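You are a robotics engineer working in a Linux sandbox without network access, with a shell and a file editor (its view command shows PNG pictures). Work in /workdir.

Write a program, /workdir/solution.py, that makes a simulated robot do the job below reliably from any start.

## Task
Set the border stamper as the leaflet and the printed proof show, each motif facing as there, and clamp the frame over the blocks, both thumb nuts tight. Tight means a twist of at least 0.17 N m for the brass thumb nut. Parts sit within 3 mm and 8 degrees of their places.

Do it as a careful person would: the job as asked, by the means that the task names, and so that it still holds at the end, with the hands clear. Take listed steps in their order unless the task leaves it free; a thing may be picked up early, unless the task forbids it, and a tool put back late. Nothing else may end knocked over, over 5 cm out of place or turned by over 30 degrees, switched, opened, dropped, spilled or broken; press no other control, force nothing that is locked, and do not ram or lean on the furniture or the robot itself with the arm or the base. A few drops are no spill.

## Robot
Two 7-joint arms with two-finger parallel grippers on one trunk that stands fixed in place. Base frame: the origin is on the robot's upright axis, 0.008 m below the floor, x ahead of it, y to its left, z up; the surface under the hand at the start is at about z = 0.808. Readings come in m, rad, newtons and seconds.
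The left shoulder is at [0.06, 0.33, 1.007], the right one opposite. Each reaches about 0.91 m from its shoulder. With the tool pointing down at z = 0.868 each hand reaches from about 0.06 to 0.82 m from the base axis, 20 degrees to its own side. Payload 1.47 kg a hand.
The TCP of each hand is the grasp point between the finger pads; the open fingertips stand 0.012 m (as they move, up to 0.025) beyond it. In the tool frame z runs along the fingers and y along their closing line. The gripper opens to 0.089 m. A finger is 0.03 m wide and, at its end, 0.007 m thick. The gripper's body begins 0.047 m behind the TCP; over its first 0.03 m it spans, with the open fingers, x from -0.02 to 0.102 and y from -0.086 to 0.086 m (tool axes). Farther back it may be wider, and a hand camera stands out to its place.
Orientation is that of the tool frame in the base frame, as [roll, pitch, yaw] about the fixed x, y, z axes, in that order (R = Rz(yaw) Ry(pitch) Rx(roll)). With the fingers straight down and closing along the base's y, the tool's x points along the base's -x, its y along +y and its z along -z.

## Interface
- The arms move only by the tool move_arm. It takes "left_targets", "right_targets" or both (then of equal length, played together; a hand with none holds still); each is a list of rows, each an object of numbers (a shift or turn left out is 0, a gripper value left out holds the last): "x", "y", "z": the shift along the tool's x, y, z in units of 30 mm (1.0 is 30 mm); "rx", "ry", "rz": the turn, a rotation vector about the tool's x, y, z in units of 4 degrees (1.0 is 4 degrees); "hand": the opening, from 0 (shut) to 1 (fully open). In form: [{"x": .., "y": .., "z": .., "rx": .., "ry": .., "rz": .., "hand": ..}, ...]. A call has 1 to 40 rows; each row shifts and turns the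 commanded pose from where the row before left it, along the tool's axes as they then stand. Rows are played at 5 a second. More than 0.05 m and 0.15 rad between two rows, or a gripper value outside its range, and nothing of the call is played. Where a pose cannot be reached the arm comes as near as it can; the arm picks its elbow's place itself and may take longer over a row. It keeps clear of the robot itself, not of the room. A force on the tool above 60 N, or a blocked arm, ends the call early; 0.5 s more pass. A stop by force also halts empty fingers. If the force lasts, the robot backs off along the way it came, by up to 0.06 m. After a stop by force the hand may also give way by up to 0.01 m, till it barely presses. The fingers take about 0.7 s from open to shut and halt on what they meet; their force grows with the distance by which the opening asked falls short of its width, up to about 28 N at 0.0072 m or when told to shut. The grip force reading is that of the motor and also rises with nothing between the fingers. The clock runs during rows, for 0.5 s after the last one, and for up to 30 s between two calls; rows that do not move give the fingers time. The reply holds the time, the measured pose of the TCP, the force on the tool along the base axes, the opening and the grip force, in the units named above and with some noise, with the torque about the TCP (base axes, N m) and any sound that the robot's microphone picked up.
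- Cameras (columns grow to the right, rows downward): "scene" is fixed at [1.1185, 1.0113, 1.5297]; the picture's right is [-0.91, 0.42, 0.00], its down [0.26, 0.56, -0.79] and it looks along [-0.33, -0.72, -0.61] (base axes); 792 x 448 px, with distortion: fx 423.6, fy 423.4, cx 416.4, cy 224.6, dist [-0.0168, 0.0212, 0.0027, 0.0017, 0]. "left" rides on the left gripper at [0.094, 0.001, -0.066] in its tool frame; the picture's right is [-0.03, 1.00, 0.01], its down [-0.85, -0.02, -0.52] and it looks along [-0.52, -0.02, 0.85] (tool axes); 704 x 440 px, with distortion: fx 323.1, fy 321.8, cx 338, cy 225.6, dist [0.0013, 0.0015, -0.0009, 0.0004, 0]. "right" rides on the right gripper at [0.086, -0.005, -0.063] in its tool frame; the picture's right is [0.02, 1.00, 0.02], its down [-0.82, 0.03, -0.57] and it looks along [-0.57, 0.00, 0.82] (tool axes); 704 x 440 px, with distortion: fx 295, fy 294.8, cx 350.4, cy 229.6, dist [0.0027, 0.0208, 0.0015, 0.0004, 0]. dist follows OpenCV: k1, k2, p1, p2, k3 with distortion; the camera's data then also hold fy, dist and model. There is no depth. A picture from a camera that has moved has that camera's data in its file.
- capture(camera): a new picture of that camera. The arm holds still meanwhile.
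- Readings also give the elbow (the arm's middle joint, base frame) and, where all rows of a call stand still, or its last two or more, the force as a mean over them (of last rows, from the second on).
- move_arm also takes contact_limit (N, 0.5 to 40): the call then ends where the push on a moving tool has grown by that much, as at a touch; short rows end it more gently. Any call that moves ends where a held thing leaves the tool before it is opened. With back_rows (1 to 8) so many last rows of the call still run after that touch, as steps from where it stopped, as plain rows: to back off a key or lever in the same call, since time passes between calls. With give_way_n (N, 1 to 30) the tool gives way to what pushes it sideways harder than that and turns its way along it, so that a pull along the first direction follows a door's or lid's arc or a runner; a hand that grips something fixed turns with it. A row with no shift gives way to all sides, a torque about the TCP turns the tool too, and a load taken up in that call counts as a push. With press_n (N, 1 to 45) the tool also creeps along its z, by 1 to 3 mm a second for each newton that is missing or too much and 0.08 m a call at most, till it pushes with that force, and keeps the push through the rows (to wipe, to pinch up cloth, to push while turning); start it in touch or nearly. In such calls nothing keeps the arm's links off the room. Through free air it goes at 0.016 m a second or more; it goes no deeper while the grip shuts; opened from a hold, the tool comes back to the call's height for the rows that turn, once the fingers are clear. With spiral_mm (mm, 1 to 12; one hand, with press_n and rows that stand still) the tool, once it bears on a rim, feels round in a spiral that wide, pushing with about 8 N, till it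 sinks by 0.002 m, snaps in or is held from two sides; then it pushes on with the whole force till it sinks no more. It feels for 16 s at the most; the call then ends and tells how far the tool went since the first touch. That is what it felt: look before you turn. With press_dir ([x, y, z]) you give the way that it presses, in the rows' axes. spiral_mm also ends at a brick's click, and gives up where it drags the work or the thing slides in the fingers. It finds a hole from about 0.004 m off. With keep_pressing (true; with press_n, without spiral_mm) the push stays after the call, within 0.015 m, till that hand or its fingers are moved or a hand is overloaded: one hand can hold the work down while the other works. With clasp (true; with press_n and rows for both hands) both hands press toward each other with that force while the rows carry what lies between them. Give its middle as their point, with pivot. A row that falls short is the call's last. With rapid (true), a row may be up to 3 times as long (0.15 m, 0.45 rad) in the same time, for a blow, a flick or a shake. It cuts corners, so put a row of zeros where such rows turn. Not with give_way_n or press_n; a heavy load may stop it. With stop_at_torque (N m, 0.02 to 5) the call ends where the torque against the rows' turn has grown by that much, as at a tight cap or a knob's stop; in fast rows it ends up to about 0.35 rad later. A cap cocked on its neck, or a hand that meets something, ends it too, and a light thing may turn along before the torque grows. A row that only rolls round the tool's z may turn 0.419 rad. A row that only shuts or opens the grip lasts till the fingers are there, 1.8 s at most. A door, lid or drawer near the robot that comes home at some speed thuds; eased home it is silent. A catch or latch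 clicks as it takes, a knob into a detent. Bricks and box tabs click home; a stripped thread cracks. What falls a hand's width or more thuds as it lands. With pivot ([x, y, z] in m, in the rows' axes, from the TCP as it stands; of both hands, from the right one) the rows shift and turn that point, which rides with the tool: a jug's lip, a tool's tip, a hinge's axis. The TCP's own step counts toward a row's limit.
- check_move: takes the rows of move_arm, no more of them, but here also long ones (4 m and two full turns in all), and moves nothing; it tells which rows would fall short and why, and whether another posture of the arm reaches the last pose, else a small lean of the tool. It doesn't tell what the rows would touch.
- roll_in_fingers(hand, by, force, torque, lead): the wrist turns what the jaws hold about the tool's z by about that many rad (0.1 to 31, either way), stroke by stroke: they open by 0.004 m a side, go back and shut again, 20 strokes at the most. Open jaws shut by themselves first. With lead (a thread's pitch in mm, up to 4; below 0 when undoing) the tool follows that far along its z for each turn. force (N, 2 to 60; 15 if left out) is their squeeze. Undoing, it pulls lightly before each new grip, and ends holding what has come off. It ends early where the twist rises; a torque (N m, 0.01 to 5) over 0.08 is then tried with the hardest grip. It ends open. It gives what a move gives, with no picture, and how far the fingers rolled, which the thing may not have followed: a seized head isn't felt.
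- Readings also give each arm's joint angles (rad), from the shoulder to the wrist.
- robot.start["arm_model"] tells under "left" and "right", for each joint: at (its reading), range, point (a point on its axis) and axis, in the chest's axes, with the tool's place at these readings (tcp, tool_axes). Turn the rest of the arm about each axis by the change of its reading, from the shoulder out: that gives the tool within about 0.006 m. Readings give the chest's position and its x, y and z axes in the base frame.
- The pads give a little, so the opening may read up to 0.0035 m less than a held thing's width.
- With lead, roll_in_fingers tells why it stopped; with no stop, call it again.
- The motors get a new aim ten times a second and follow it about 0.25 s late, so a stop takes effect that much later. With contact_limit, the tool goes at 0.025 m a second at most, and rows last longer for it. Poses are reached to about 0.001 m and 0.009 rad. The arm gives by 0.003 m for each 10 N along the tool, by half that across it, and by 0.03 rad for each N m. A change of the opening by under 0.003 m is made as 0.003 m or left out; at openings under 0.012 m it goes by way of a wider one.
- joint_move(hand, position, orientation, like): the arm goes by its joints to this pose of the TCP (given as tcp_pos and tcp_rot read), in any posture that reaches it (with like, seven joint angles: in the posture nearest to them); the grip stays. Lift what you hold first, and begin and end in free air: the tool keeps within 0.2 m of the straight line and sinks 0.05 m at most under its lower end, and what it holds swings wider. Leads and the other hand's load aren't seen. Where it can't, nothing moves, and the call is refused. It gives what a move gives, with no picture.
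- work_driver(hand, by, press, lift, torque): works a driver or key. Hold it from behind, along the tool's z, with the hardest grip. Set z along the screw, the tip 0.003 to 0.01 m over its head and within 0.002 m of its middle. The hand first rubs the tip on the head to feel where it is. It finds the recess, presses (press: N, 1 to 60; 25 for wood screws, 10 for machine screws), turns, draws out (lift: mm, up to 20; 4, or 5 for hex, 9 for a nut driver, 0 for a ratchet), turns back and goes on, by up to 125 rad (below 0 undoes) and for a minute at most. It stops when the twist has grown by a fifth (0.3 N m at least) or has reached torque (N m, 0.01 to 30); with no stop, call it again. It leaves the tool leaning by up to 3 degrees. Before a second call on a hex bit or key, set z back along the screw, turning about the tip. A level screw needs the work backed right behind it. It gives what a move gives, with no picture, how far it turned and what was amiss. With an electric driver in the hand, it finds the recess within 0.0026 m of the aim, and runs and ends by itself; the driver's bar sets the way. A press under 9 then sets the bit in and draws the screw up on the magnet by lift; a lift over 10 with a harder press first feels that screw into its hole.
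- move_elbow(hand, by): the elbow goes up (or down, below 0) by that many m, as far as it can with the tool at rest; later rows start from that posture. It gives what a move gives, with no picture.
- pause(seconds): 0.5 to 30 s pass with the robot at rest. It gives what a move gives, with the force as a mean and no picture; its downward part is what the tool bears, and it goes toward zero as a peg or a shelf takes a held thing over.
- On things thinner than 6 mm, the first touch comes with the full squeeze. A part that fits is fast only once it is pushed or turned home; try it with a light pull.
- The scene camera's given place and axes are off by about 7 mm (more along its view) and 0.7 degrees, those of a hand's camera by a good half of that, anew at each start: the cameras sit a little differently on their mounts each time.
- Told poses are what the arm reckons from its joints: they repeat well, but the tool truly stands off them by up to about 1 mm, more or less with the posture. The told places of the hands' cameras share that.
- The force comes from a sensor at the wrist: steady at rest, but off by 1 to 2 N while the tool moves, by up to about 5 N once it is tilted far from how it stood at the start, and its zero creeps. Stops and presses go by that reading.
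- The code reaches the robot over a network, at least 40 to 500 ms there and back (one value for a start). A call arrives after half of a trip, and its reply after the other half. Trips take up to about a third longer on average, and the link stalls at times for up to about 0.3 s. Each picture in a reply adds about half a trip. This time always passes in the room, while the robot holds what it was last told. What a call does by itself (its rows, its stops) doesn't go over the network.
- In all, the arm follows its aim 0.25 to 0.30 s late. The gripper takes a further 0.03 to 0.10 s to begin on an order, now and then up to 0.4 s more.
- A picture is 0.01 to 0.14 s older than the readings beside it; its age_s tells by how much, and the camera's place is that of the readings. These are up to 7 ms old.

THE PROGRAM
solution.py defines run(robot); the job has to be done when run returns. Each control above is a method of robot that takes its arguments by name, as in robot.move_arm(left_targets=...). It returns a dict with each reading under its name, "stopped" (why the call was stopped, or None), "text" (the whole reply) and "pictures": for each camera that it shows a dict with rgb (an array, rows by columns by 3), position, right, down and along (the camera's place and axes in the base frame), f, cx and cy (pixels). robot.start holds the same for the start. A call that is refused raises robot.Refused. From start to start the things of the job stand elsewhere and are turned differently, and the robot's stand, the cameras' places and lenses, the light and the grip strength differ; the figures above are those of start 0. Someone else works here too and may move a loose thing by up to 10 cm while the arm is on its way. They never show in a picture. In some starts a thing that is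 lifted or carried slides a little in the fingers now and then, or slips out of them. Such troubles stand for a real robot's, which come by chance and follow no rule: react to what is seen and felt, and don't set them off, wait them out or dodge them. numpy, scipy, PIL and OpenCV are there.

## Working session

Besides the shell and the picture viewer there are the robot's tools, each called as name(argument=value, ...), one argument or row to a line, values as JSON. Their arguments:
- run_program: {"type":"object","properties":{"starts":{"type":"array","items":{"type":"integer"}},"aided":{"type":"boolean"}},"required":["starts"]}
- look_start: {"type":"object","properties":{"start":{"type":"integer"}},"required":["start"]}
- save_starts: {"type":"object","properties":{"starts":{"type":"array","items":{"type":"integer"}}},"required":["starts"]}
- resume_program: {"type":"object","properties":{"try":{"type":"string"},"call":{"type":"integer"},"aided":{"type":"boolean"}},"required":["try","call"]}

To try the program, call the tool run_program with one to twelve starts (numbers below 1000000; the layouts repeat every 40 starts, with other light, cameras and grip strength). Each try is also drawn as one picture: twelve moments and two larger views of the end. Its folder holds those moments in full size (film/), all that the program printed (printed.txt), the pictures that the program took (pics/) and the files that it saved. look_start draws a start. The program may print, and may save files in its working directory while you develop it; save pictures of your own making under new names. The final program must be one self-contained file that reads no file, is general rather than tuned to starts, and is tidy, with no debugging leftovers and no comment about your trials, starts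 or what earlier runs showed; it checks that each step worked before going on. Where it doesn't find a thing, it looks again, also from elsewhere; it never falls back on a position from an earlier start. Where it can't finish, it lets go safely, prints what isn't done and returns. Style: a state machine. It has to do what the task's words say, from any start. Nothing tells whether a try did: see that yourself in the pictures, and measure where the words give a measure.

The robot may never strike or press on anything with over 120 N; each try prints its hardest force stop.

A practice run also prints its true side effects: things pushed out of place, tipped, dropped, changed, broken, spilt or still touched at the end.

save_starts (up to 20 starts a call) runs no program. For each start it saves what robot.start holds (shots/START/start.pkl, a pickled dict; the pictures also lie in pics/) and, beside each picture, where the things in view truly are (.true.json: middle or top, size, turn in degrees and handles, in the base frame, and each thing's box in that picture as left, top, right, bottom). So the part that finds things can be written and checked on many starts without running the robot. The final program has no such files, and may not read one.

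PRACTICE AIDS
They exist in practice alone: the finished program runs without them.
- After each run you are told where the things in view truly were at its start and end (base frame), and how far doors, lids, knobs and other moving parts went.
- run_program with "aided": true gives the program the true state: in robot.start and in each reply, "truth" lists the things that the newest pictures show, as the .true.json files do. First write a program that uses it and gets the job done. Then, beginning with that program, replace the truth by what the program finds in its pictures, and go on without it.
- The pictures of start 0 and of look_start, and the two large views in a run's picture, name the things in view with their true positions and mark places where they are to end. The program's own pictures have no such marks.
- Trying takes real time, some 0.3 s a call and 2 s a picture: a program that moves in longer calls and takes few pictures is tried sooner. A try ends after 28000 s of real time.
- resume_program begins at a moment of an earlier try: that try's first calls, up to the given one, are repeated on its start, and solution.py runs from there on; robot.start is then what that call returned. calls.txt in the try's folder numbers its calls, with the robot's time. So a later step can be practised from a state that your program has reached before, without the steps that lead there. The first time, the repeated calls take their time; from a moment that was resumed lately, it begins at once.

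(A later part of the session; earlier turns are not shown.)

View /workdir/runs/069_start1035/film.png

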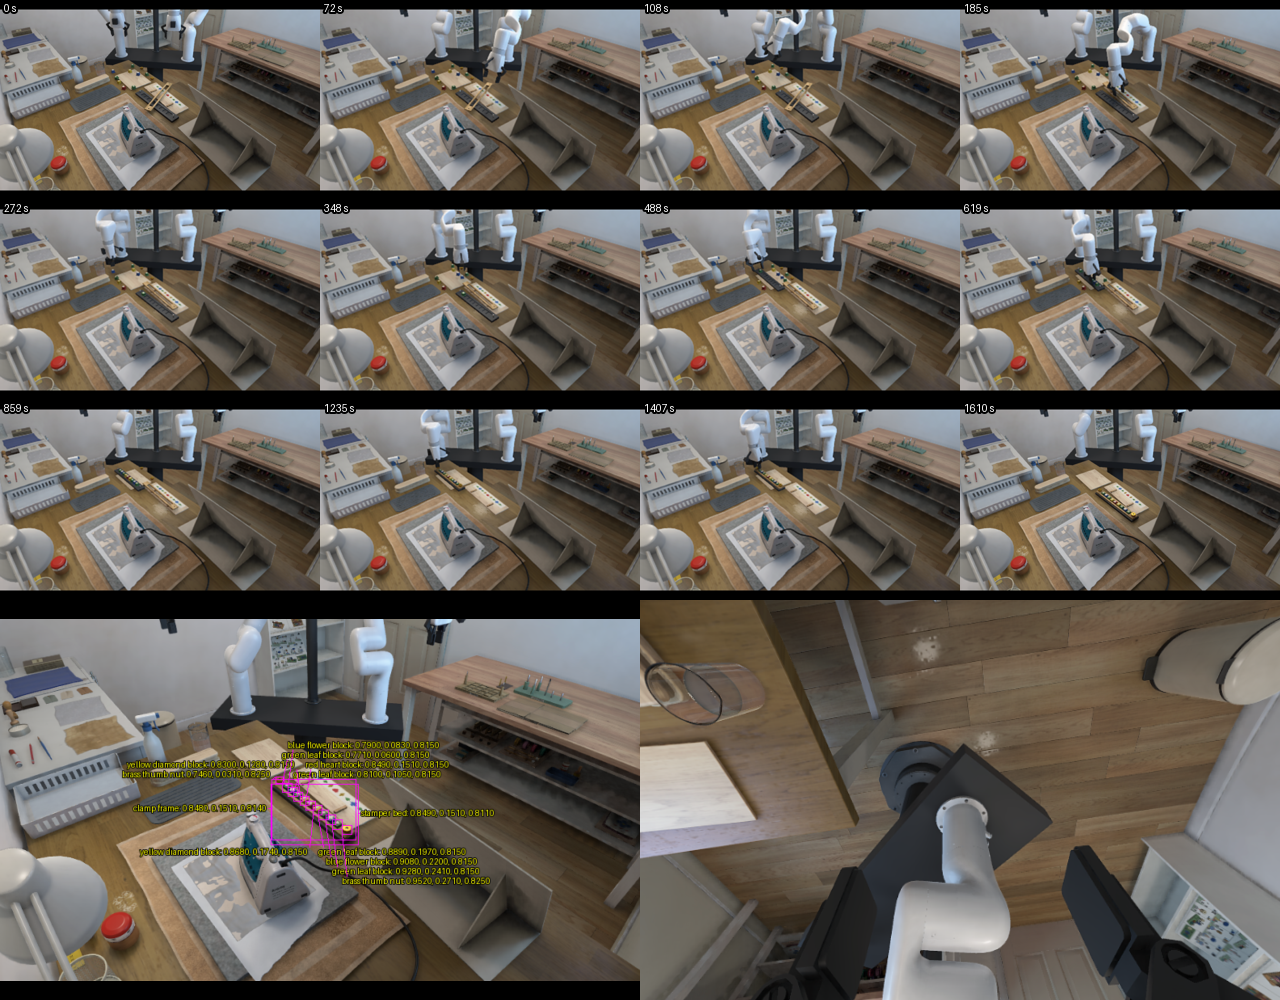

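run_program(
  starts=[1018,1024,1025,1002,1005,1023],
)

```text
start 1018: the program ran to its end; ended at 1346 s after 462 calls; force stops 0; side effects: none; picture: runs/070_start1018/film.png
truly, at the start (base frame, m): stamper bed middle [0.559, 0.235, 0.826], turned -94.0 degrees; green leaf block middle [0.401, -0.103, 0.828], turned 6.0 degrees; blue flower block middle [0.562, -0.111, 0.823], turned 91.0 degrees; green leaf block middle [0.334, -0.16, 0.82], turned 49.0 degrees; yellow diamond block middle [0.409, -0.241, 0.82], turned -15.0 degrees; red heart block middle [0.468, -0.253, 0.82], turned -39.0 degrees; yellow diamond block middle [0.545, -0.009, 0.828], turned -118.0 degrees; green leaf block middle [0.577, -0.173, 0.82], turned 98.0 degrees; blue flower block middle [0.489, -0.073, 0.828], turned 7.0 degrees; green leaf block middle [0.375, -0.004, 0.828], turned -82.0 degrees; clamp frame middle [0.435, 0.247, 0.825], turned -59.0 degrees; brass thumb nut middle [0.399, -0.058, 0.824], turned -107.0 degrees; brass thumb nut middle [0.528, -0.26, 0.816], turned 17.0 degrees; proof board middle [0.431, 0.25, 0.816], turned -94.0 degrees; block board middle [0.46, -0.082, 0.812], turned -94.0 degrees
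truly, at the end (base frame, m): stamper bed middle [0.56, 0.234, 0.826], turned -93.0 degrees; green leaf block middle [0.553, 0.115, 0.83], turned -93.0 degrees; blue flower block middle [0.566, 0.325, 0.83], turned 177.0 degrees; green leaf block middle [0.563, 0.295, 0.83], turned -93.0 degrees; yellow diamond block middle [0.562, 0.265, 0.83], turned 87.0 degrees; red heart block middle [0.56, 0.235, 0.83], turned -93.0 degrees; yellow diamond block middle [0.558, 0.205, 0.83], turned 87.0 degrees; green leaf block middle [0.556, 0.175, 0.83], turned 86.0 degrees; blue flower block middle [0.555, 0.145, 0.83], turned -3.0 degrees; green leaf block middle [0.567, 0.355, 0.83], turned 87.0 degrees; clamp frame middle [0.561, 0.235, 0.828], turned -93.0 degrees; brass thumb nut middle [0.569, 0.392, 0.84], turned -18.0 degrees; brass thumb nut middle [0.551, 0.077, 0.84], turned 80.0 degrees; leaflet middle [0.512, 0.676, 0.941], turned -94.0 degrees
truly, parts that move: spray button slides from 0 (shut) to 5 (open) mm: -0 at the start, -0 to -0 on the way, -0 at the end; steam dial turns from 0 (shut) to 120 (open) degrees: 0 at the start, 0 to 0 on the way, 0 at the end; filler flap turns from 0 (shut) to 125 (open) degrees: 0 at the start, 0 to 0 on the way, 0 at the end; trigger turns from 0 (shut) to 17 (open) degrees: -0 at the start, -0 to -0 on the way, -0 at the end
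The stamper is set and clamped.

start 1024: the program ran to its end; ended at 1659 s after 534 calls; force stops 0; side effects: none; picture: runs/070_start1024/film.png
truly, at the start (base frame, m): stamper bed middle [0.816, 0.089, 0.824], turned -135.0 degrees; green leaf block middle [0.485, -0.245, 0.818], turned 107.0 degrees; blue flower block middle [0.474, 0.05, 0.818], turned 114.0 degrees; green leaf block middle [0.358, -0.165, 0.818], turned -136.0 degrees; yellow diamond block middle [0.445, -0.13, 0.826], turned -126.0 degrees; red heart block middle [0.507, -0.147, 0.826], turned 176.0 degrees; yellow diamond block middle [0.491, -0.063, 0.826], turned -67.0 degrees; green leaf block middle [0.407, -0.218, 0.818], turned 62.0 degrees; blue flower block middle [0.464, -0.011, 0.826], turned -165.0 degrees; green leaf block middle [0.529, -0.097, 0.826], turned -39.0 degrees; clamp frame middle [0.726, 0.15, 0.822], turned 65.0 degrees; brass thumb nut middle [0.554, -0.156, 0.822], turned 174.0 degrees; brass thumb nut middle [0.432, -0.045, 0.822], turned 151.0 degrees; block board middle [0.504, -0.082, 0.81], turned -141.0 degrees; filling cup middle [0.511, -0.401, 0.854], turned 86.0 degrees; trigger middle [0.573, -0.485, 0.956], turned to -0.0 degrees (shut 0.0, open 17.0)
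truly, at the end (base frame, m): stamper bed middle [0.823, 0.092, 0.824], turned -135.0 degrees; green leaf block middle [0.782, 0.049, 0.828], turned 45.0 degrees; blue flower block middle [0.761, 0.028, 0.828], turned -135.0 degrees; green leaf block middle [0.865, 0.135, 0.828], turned -135.0 degrees; yellow diamond block middle [0.845, 0.114, 0.828], turned 45.0 degrees; red heart block middle [0.823, 0.093, 0.828], turned -135.0 degrees; yellow diamond block middle [0.802, 0.071, 0.828], turned -135.0 degrees; green leaf block middle [0.907, 0.178, 0.828], turned 45.0 degrees; blue flower block middle [0.886, 0.156, 0.828], turned -45.0 degrees; green leaf block middle [0.74, 0.006, 0.828], turned -135.0 degrees; clamp frame middle [0.823, 0.091, 0.826], turned 45.0 degrees; brass thumb nut middle [0.712, -0.021, 0.838], turned 130.0 degrees; brass thumb nut middle [0.934, 0.204, 0.838], turned 134.0 degrees; water sprayer middle [0.553, -0.489, 0.904], turned -168.0 degrees; filling cup middle [0.511, -0.401, 0.854], turned 86.0 degrees
truly, parts that move: trigger turns from 0 (shut) to 17 (open) degrees: -0 at the start, -0 to -0 on the way, -0 at the end; filler flap turns from 0 (shut) to 125 (open) degrees: 0 at the start, 0 to 0 on the way, 0 at the end; spray button slides from 0 (shut) to 5 (open) mm: -0 at the start, -0 to -0 on the way, -0 at the end; steam dial turns from 0 (shut) to 120 (open) degrees: 0 at the start, 0 to 0 on the way, 0 at the end
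CLEAR_LANE: the leaf is not where it was
The stamper is set and clamped.

start 1025: the program ran to its end; ended at 1703 s after 504 calls; force stops 0; side effects: none; picture: runs/070_start1025/film.png
truly, at the start (base frame, m): stamper bed middle [0.425, 0.547, 0.817], turned -88.0 degrees; green leaf block middle [0.335, 0.051, 0.811], turned 65.0 degrees; blue flower block middle [0.265, 0.18, 0.811], turned 178.0 degrees; green leaf block middle [0.26, 0.135, 0.811], turned -133.0 degrees; yellow diamond block middle [0.389, 0.229, 0.819], turned 179.0 degrees; red heart block middle [0.434, 0.291, 0.819], turned -135.0 degrees; yellow diamond block middle [0.492, 0.22, 0.815], turned 90.0 degrees; green leaf block middle [0.256, 0.257, 0.811], turned 72.0 degrees; blue flower block middle [0.453, 0.175, 0.819], turned -94.0 degrees; green leaf block middle [0.453, 0.126, 0.819], turned -133.0 degrees; clamp frame middle [0.341, 0.55, 0.819], turned -89.0 degrees; brass thumb nut middle [0.434, 0.065, 0.807], turned 14.0 degrees; brass thumb nut middle [0.479, 0.334, 0.81], turned 173.0 degrees; block board middle [0.383, 0.214, 0.804], turned -89.0 degrees; proof board middle [0.316, 0.549, 0.807], turned -89.0 degrees; spray button middle [0.657, 0.608, 0.942], slid to -0.0 (shut 0.0, open 0.005)
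truly, at the end (base frame, m): stamper bed middle [0.425, 0.547, 0.817], turned -88.0 degrees; green leaf block middle [0.429, 0.427, 0.821], turned -88.0 degrees; blue flower block middle [0.423, 0.636, 0.821], turned -88.0 degrees; green leaf block middle [0.422, 0.667, 0.821], turned 92.0 degrees; yellow diamond block middle [0.424, 0.577, 0.821], turned -88.0 degrees; red heart block middle [0.426, 0.547, 0.821], turned -88.0 degrees; yellow diamond block middle [0.426, 0.517, 0.821], turned -89.0 degrees; green leaf block middle [0.423, 0.607, 0.821], turned -88.0 degrees; blue flower block middle [0.428, 0.457, 0.821], turned 92.0 degrees; green leaf block middle [0.427, 0.488, 0.821], turned 92.0 degrees; clamp frame middle [0.425, 0.548, 0.819], turned 92.0 degrees; brass thumb nut middle [0.421, 0.705, 0.831], turned -157.0 degrees; brass thumb nut middle [0.43, 0.389, 0.831], turned 32.0 degrees; proof board middle [0.316, 0.549, 0.807], turned -89.0 degrees
truly, parts that move: spray button slides from 0 (shut) to 5 (open) mm: -0 at the start, -0 to -0 on the way, -0 at the end; filler flap turns from 0 (shut) to 125 (open) degrees: 0 at the start, 0 to 0 on the way, 0 at the end; steam dial turns from 0 (shut) to 120 (open) degrees: 0 at the start, 0 to 0 on the way, 0 at the end; trigger turns from 0 (shut) to 17 (open) degrees: -0 at the start, -0 to -0 on the way, -0 at the end
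The stamper is set and clamped.

start 1002: the program ran to its end; ended at 1525 s after 522 calls; force stops 0; side effects: none; picture: runs/070_start1002/film.png
truly, at the start (base frame, m): stamper bed middle [0.715, 0.251, 0.812], turned -90.0 degrees; green leaf block middle [0.723, 0.03, 0.815], turned -137.0 degrees; blue flower block middle [0.621, -0.18, 0.815], turned -94.0 degrees; green leaf block middle [0.658, -0.109, 0.815], turned 34.0 degrees; yellow diamond block middle [0.584, -0.227, 0.806], turned 102.0 degrees; red heart block middle [0.6, -0.113, 0.815], turned 68.0 degrees; yellow diamond block middle [0.732, -0.065, 0.815], turned 67.0 degrees; green leaf block middle [0.64, -0.238, 0.806], turned 87.0 degrees; blue flower block middle [0.682, -0.054, 0.815], turned 144.0 degrees; green leaf block middle [0.727, -0.225, 0.806], turned 169.0 degrees; clamp frame middle [0.614, 0.213, 0.81], turned -155.0 degrees; brass thumb nut middle [0.794, -0.147, 0.802], turned 17.0 degrees; brass thumb nut middle [0.604, 0.011, 0.81], turned 96.0 degrees; proof board middle [0.6, 0.232, 0.803], turned -83.0 degrees; block board middle [0.678, -0.082, 0.799], turned -84.0 degrees
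truly, at the end (base frame, m): stamper bed middle [0.719, 0.248, 0.812], turned -90.0 degrees; green leaf block middle [0.719, 0.127, 0.816], turned -91.0 degrees; blue flower block middle [0.719, 0.158, 0.816], turned 90.0 degrees; green leaf block middle [0.719, 0.188, 0.816], turned 90.0 degrees; yellow diamond block middle [0.719, 0.277, 0.816], turned 90.0 degrees; red heart block middle [0.719, 0.247, 0.816], turned -90.0 degrees; yellow diamond block middle [0.719, 0.218, 0.816], turned 90.0 degrees; green leaf block middle [0.72, 0.307, 0.816], turned -90.0 degrees; blue flower block middle [0.72, 0.337, 0.816], turned 90.0 degrees; green leaf block middle [0.72, 0.367, 0.816], turned 90.0 degrees; clamp frame middle [0.719, 0.247, 0.815], turned -90.0 degrees; brass thumb nut middle [0.719, 0.09, 0.826], turned -96.0 degrees; brass thumb nut middle [0.719, 0.406, 0.826], turned 172.0 degrees
truly, parts that move: spray button slides from 0 (shut) to 5 (open) mm: -0 at the start, -0 to -0 on the way, -0 at the end; steam dial turns from 0 (shut) to 120 (open) degrees: 0 at the start, 0 to 0 on the way, 0 at the end; filler flap turns from 0 (shut) to 125 (open) degrees: 0 at the start, 0 to 0 on the way, 0 at the end; trigger turns from 0 (shut) to 17 (open) degrees: -0 at the start, -0 to -0 on the way, -0 at the end
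CLEAR_LANE: the flower is not where it was
The stamper is set and clamped.

start 1005: the program ran to its end; ended at 1357 s after 482 calls; force stops 0; side effects: none; picture: runs/070_start1005/film.png
truly, at the start (base frame, m): stamper bed middle [0.815, 0.259, 0.824], turned -136.0 degrees; green leaf block middle [0.452, -0.014, 0.823], turned -44.0 degrees; blue flower block middle [0.542, 0.053, 0.826], turned -154.0 degrees; green leaf block middle [0.445, 0.102, 0.818], turned -117.0 degrees; yellow diamond block middle [0.692, 0.059, 0.818], turned 121.0 degrees; red heart block middle [0.587, 0.017, 0.826], turned -94.0 degrees; yellow diamond block middle [0.49, 0.126, 0.823], turned 158.0 degrees; green leaf block middle [0.392, -0.023, 0.818], turned 3.0 degrees; blue flower block middle [0.598, -0.085, 0.818], turned -89.0 degrees; green leaf block middle [0.634, -0.018, 0.818], turned -38.0 degrees; clamp frame middle [0.729, 0.32, 0.822], turned -29.0 degrees; brass thumb nut middle [0.45, -0.09, 0.814], turned -100.0 degrees; brass thumb nut middle [0.489, -0.061, 0.814], turned -35.0 degrees; block board middle [0.56, 0.06, 0.811], turned -128.0 degrees; filling cup middle [0.596, -0.299, 0.854], turned 54.0 degrees; trigger middle [0.686, -0.32, 0.956], turned to -0.0 degrees (shut 0.0, open 17.0)
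truly, at the end (base frame, m): stamper bed middle [0.816, 0.257, 0.824], turned -133.0 degrees; green leaf block middle [0.775, 0.213, 0.828], turned 47.0 degrees; blue flower block middle [0.755, 0.192, 0.828], turned -43.0 degrees; green leaf block middle [0.857, 0.301, 0.828], turned -133.0 degrees; yellow diamond block middle [0.796, 0.235, 0.828], turned -133.0 degrees; red heart block middle [0.816, 0.257, 0.828], turned -133.0 degrees; yellow diamond block middle [0.836, 0.279, 0.828], turned 47.0 degrees; green leaf block middle [0.734, 0.17, 0.828], turned -133.0 degrees; blue flower block middle [0.878, 0.323, 0.828], turned -134.0 degrees; green leaf block middle [0.899, 0.344, 0.828], turned 47.0 degrees; clamp frame middle [0.816, 0.257, 0.827], turned 47.0 degrees; brass thumb nut middle [0.707, 0.142, 0.838], turned 160.0 degrees; brass thumb nut middle [0.924, 0.372, 0.838], turned -120.0 degrees
truly, parts that move: trigger turns from 0 (shut) to 17 (open) degrees: -0 at the start, -0 to -0 on the way, -0 at the end; filler flap turns from 0 (shut) to 125 (open) degrees: 0 at the start, 0 to 0 on the way, 0 at the end; spray button slides from 0 (shut) to 5 (open) mm: -0 at the start, -0 to -0 on the way, -0 at the end; steam dial turns from 0 (shut) to 120 (open) degrees: 0 at the start, 0 to 0 on the way, 0 at the end
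The stamper is set and clamped.

start 1023: the program ran to its end; ended at 1536 s after 480 calls; force stops 0; side effects: none; picture: runs/070_start1023/film.png
truly, at the start (base frame, m): stamper bed middle [0.8, 0.084, 0.809], turned -131.0 degrees; green leaf block middle [0.562, -0.063, 0.811], turned -64.0 degrees; blue flower block middle [0.406, -0.103, 0.804], turned 167.0 degrees; green leaf block middle [0.473, -0.324, 0.804], turned 42.0 degrees; yellow diamond block middle [0.611, -0.043, 0.804], turned 53.0 degrees; red heart block middle [0.628, -0.186, 0.811], turned -32.0 degrees; yellow diamond block middle [0.476, -0.151, 0.811], turned -126.0 degrees; green leaf block middle [0.554, -0.134, 0.811], turned -75.0 degrees; blue flower block middle [0.643, -0.146, 0.811], turned 138.0 degrees; green leaf block middle [0.329, -0.206, 0.804], turned 97.0 degrees; clamp frame middle [0.716, 0.116, 0.809], turned -1.0 degrees; brass thumb nut middle [0.428, -0.26, 0.799], turned -169.0 degrees; brass thumb nut middle [0.455, -0.209, 0.807], turned -132.0 degrees; block board middle [0.539, -0.149, 0.796], turned -134.0 degrees; filling cup middle [0.57, -0.478, 0.839], turned 76.0 degrees; trigger middle [0.638, -0.537, 0.941], turned to -0.0 degrees (shut 0.0, open 17.0)
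truly, at the end (base frame, m): stamper bed middle [0.803, 0.086, 0.809], turned -132.0 degrees; green leaf block middle [0.884, 0.176, 0.814], turned 48.0 degrees; blue flower block middle [0.864, 0.154, 0.814], turned 138.0 degrees; green leaf block middle [0.764, 0.042, 0.814], turned 48.0 degrees; yellow diamond block middle [0.784, 0.064, 0.814], turned -132.0 degrees; red heart block middle [0.803, 0.087, 0.814], turned -132.0 degrees; yellow diamond block middle [0.823, 0.109, 0.814], turned -132.0 degrees; green leaf block middle [0.724, -0.003, 0.814], turned -132.0 degrees; blue flower block middle [0.744, 0.02, 0.814], turned 138.0 degrees; green leaf block middle [0.844, 0.132, 0.814], turned -132.0 degrees; clamp frame middle [0.803, 0.086, 0.812], turned 48.0 degrees; brass thumb nut middle [0.699, -0.032, 0.823], turned -132.0 degrees; brass thumb nut middle [0.908, 0.205, 0.823], turned -34.0 degrees; trigger middle [0.638, -0.537, 0.941], turned to -0.0 degrees (shut 0.0, open 17.0)
truly, parts that move: trigger turns from 0 (shut) to 17 (open) degrees: -0 at the start, -0 to -0 on the way, -0 at the end; filler flap turns from 0 (shut) to 125 (open) degrees: 0 at the start, 0 to 0 on the way, 0 at the end; spray button slides from 0 (shut) to 5 (open) mm: -0 at the start, -0 to -0 on the way, -0 at the end; steam dial turns from 0 (shut) to 120 (open) degrees: 0 at the start, 0 to 0 on the way, 0 at the end
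The stamper is set and clamped.
```

```bash
cd /workdir; cmp solution.py dev/final_v3.py && echo "solution.py is the tried version"; sed -n 1,32p solution.py; grep -nE "open\(|pickle|truth|imwrite|practice|trial|debug|TODO" solution.py; grep -n "print(" solution.py; awk 'length>120' solution.py | wc -l; for d in runs/069* runs/070*; do grep -av "set and clamped" $d/printed.txt | cut -c1-90 | sed "s|^|${d#runs/} |"; done
```

```text
solution.py is the tried version
"""Sets the border stamper after its printed proof and clamps it with frame and thumb nuts.

Lengths are in metres and angles in radians; a pose is a 4 x 4 matrix in the base frame.
The file runs from geometry over seeing, moving and planning to the state machine, Job.
"""
import collections
import contextlib
import enum
import functools
import itertools
from dataclasses import dataclass, replace

import cv2
import numpy as np
from scipy import ndimage
from scipy.spatial import cKDTree
from scipy.spatial.transform import Rotation

MM = 0.001
DEG = np.pi / 180
X, Y, Z = np.eye(3)


# ---------------------------------------------------------------- geometry

def unit(v):
    return v / np.maximum(np.linalg.norm(v, axis=-1, keepdims=True), 1e-12)


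def dot(a, b):
    return (a * b).sum(-1)

745:    chance, trials = np.random.default_rng(0), np.r_[0, 0, 0, np.add(least, most) / 2][None]
748:        trials = np.resize(trials, steps.shape) + steps
749:        trials[:, 3:] = trials[:, 3:].clip(least, most)
750:        x, y, yaw, length, width = trials.T[..., None]
757:        trials = trials[np.argsort(-contrast)[:30 // (level + 1)]]
758:    x, y, yaw, length, width = trials[0]
2083:        print("Not done: " + "; ".join(undone) + "." if undone else "The stamper is set and clamped.")
2090:            print(f"{state.name}: {trouble}")
0
069_start1012 PUT_FRAME: stopped in row 40 (left hand): the held thing left the tool; the commanded pose
069_start1017 CLEAR_LANE: the fingers did not get hold of the nut
069_start1017 PUT_NUT: stopped in row 7 (left hand): the held thing left the tool; the commanded pose is
069_start1035 CLEAR_LANE: the fingers did not get hold of the flower
069_start1036 CLEAR_LANE: stopped in row 7 (left hand): the held thing left the tool; the commanded pose
069_start1036 CLEAR_LANE: stopped in row 4 (right hand): the held thing left the tool; the commanded pos
070_start1002 CLEAR_LANE: the flower is not where it was
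070_start1024 CLEAR_LANE: the leaf is not where it was
```

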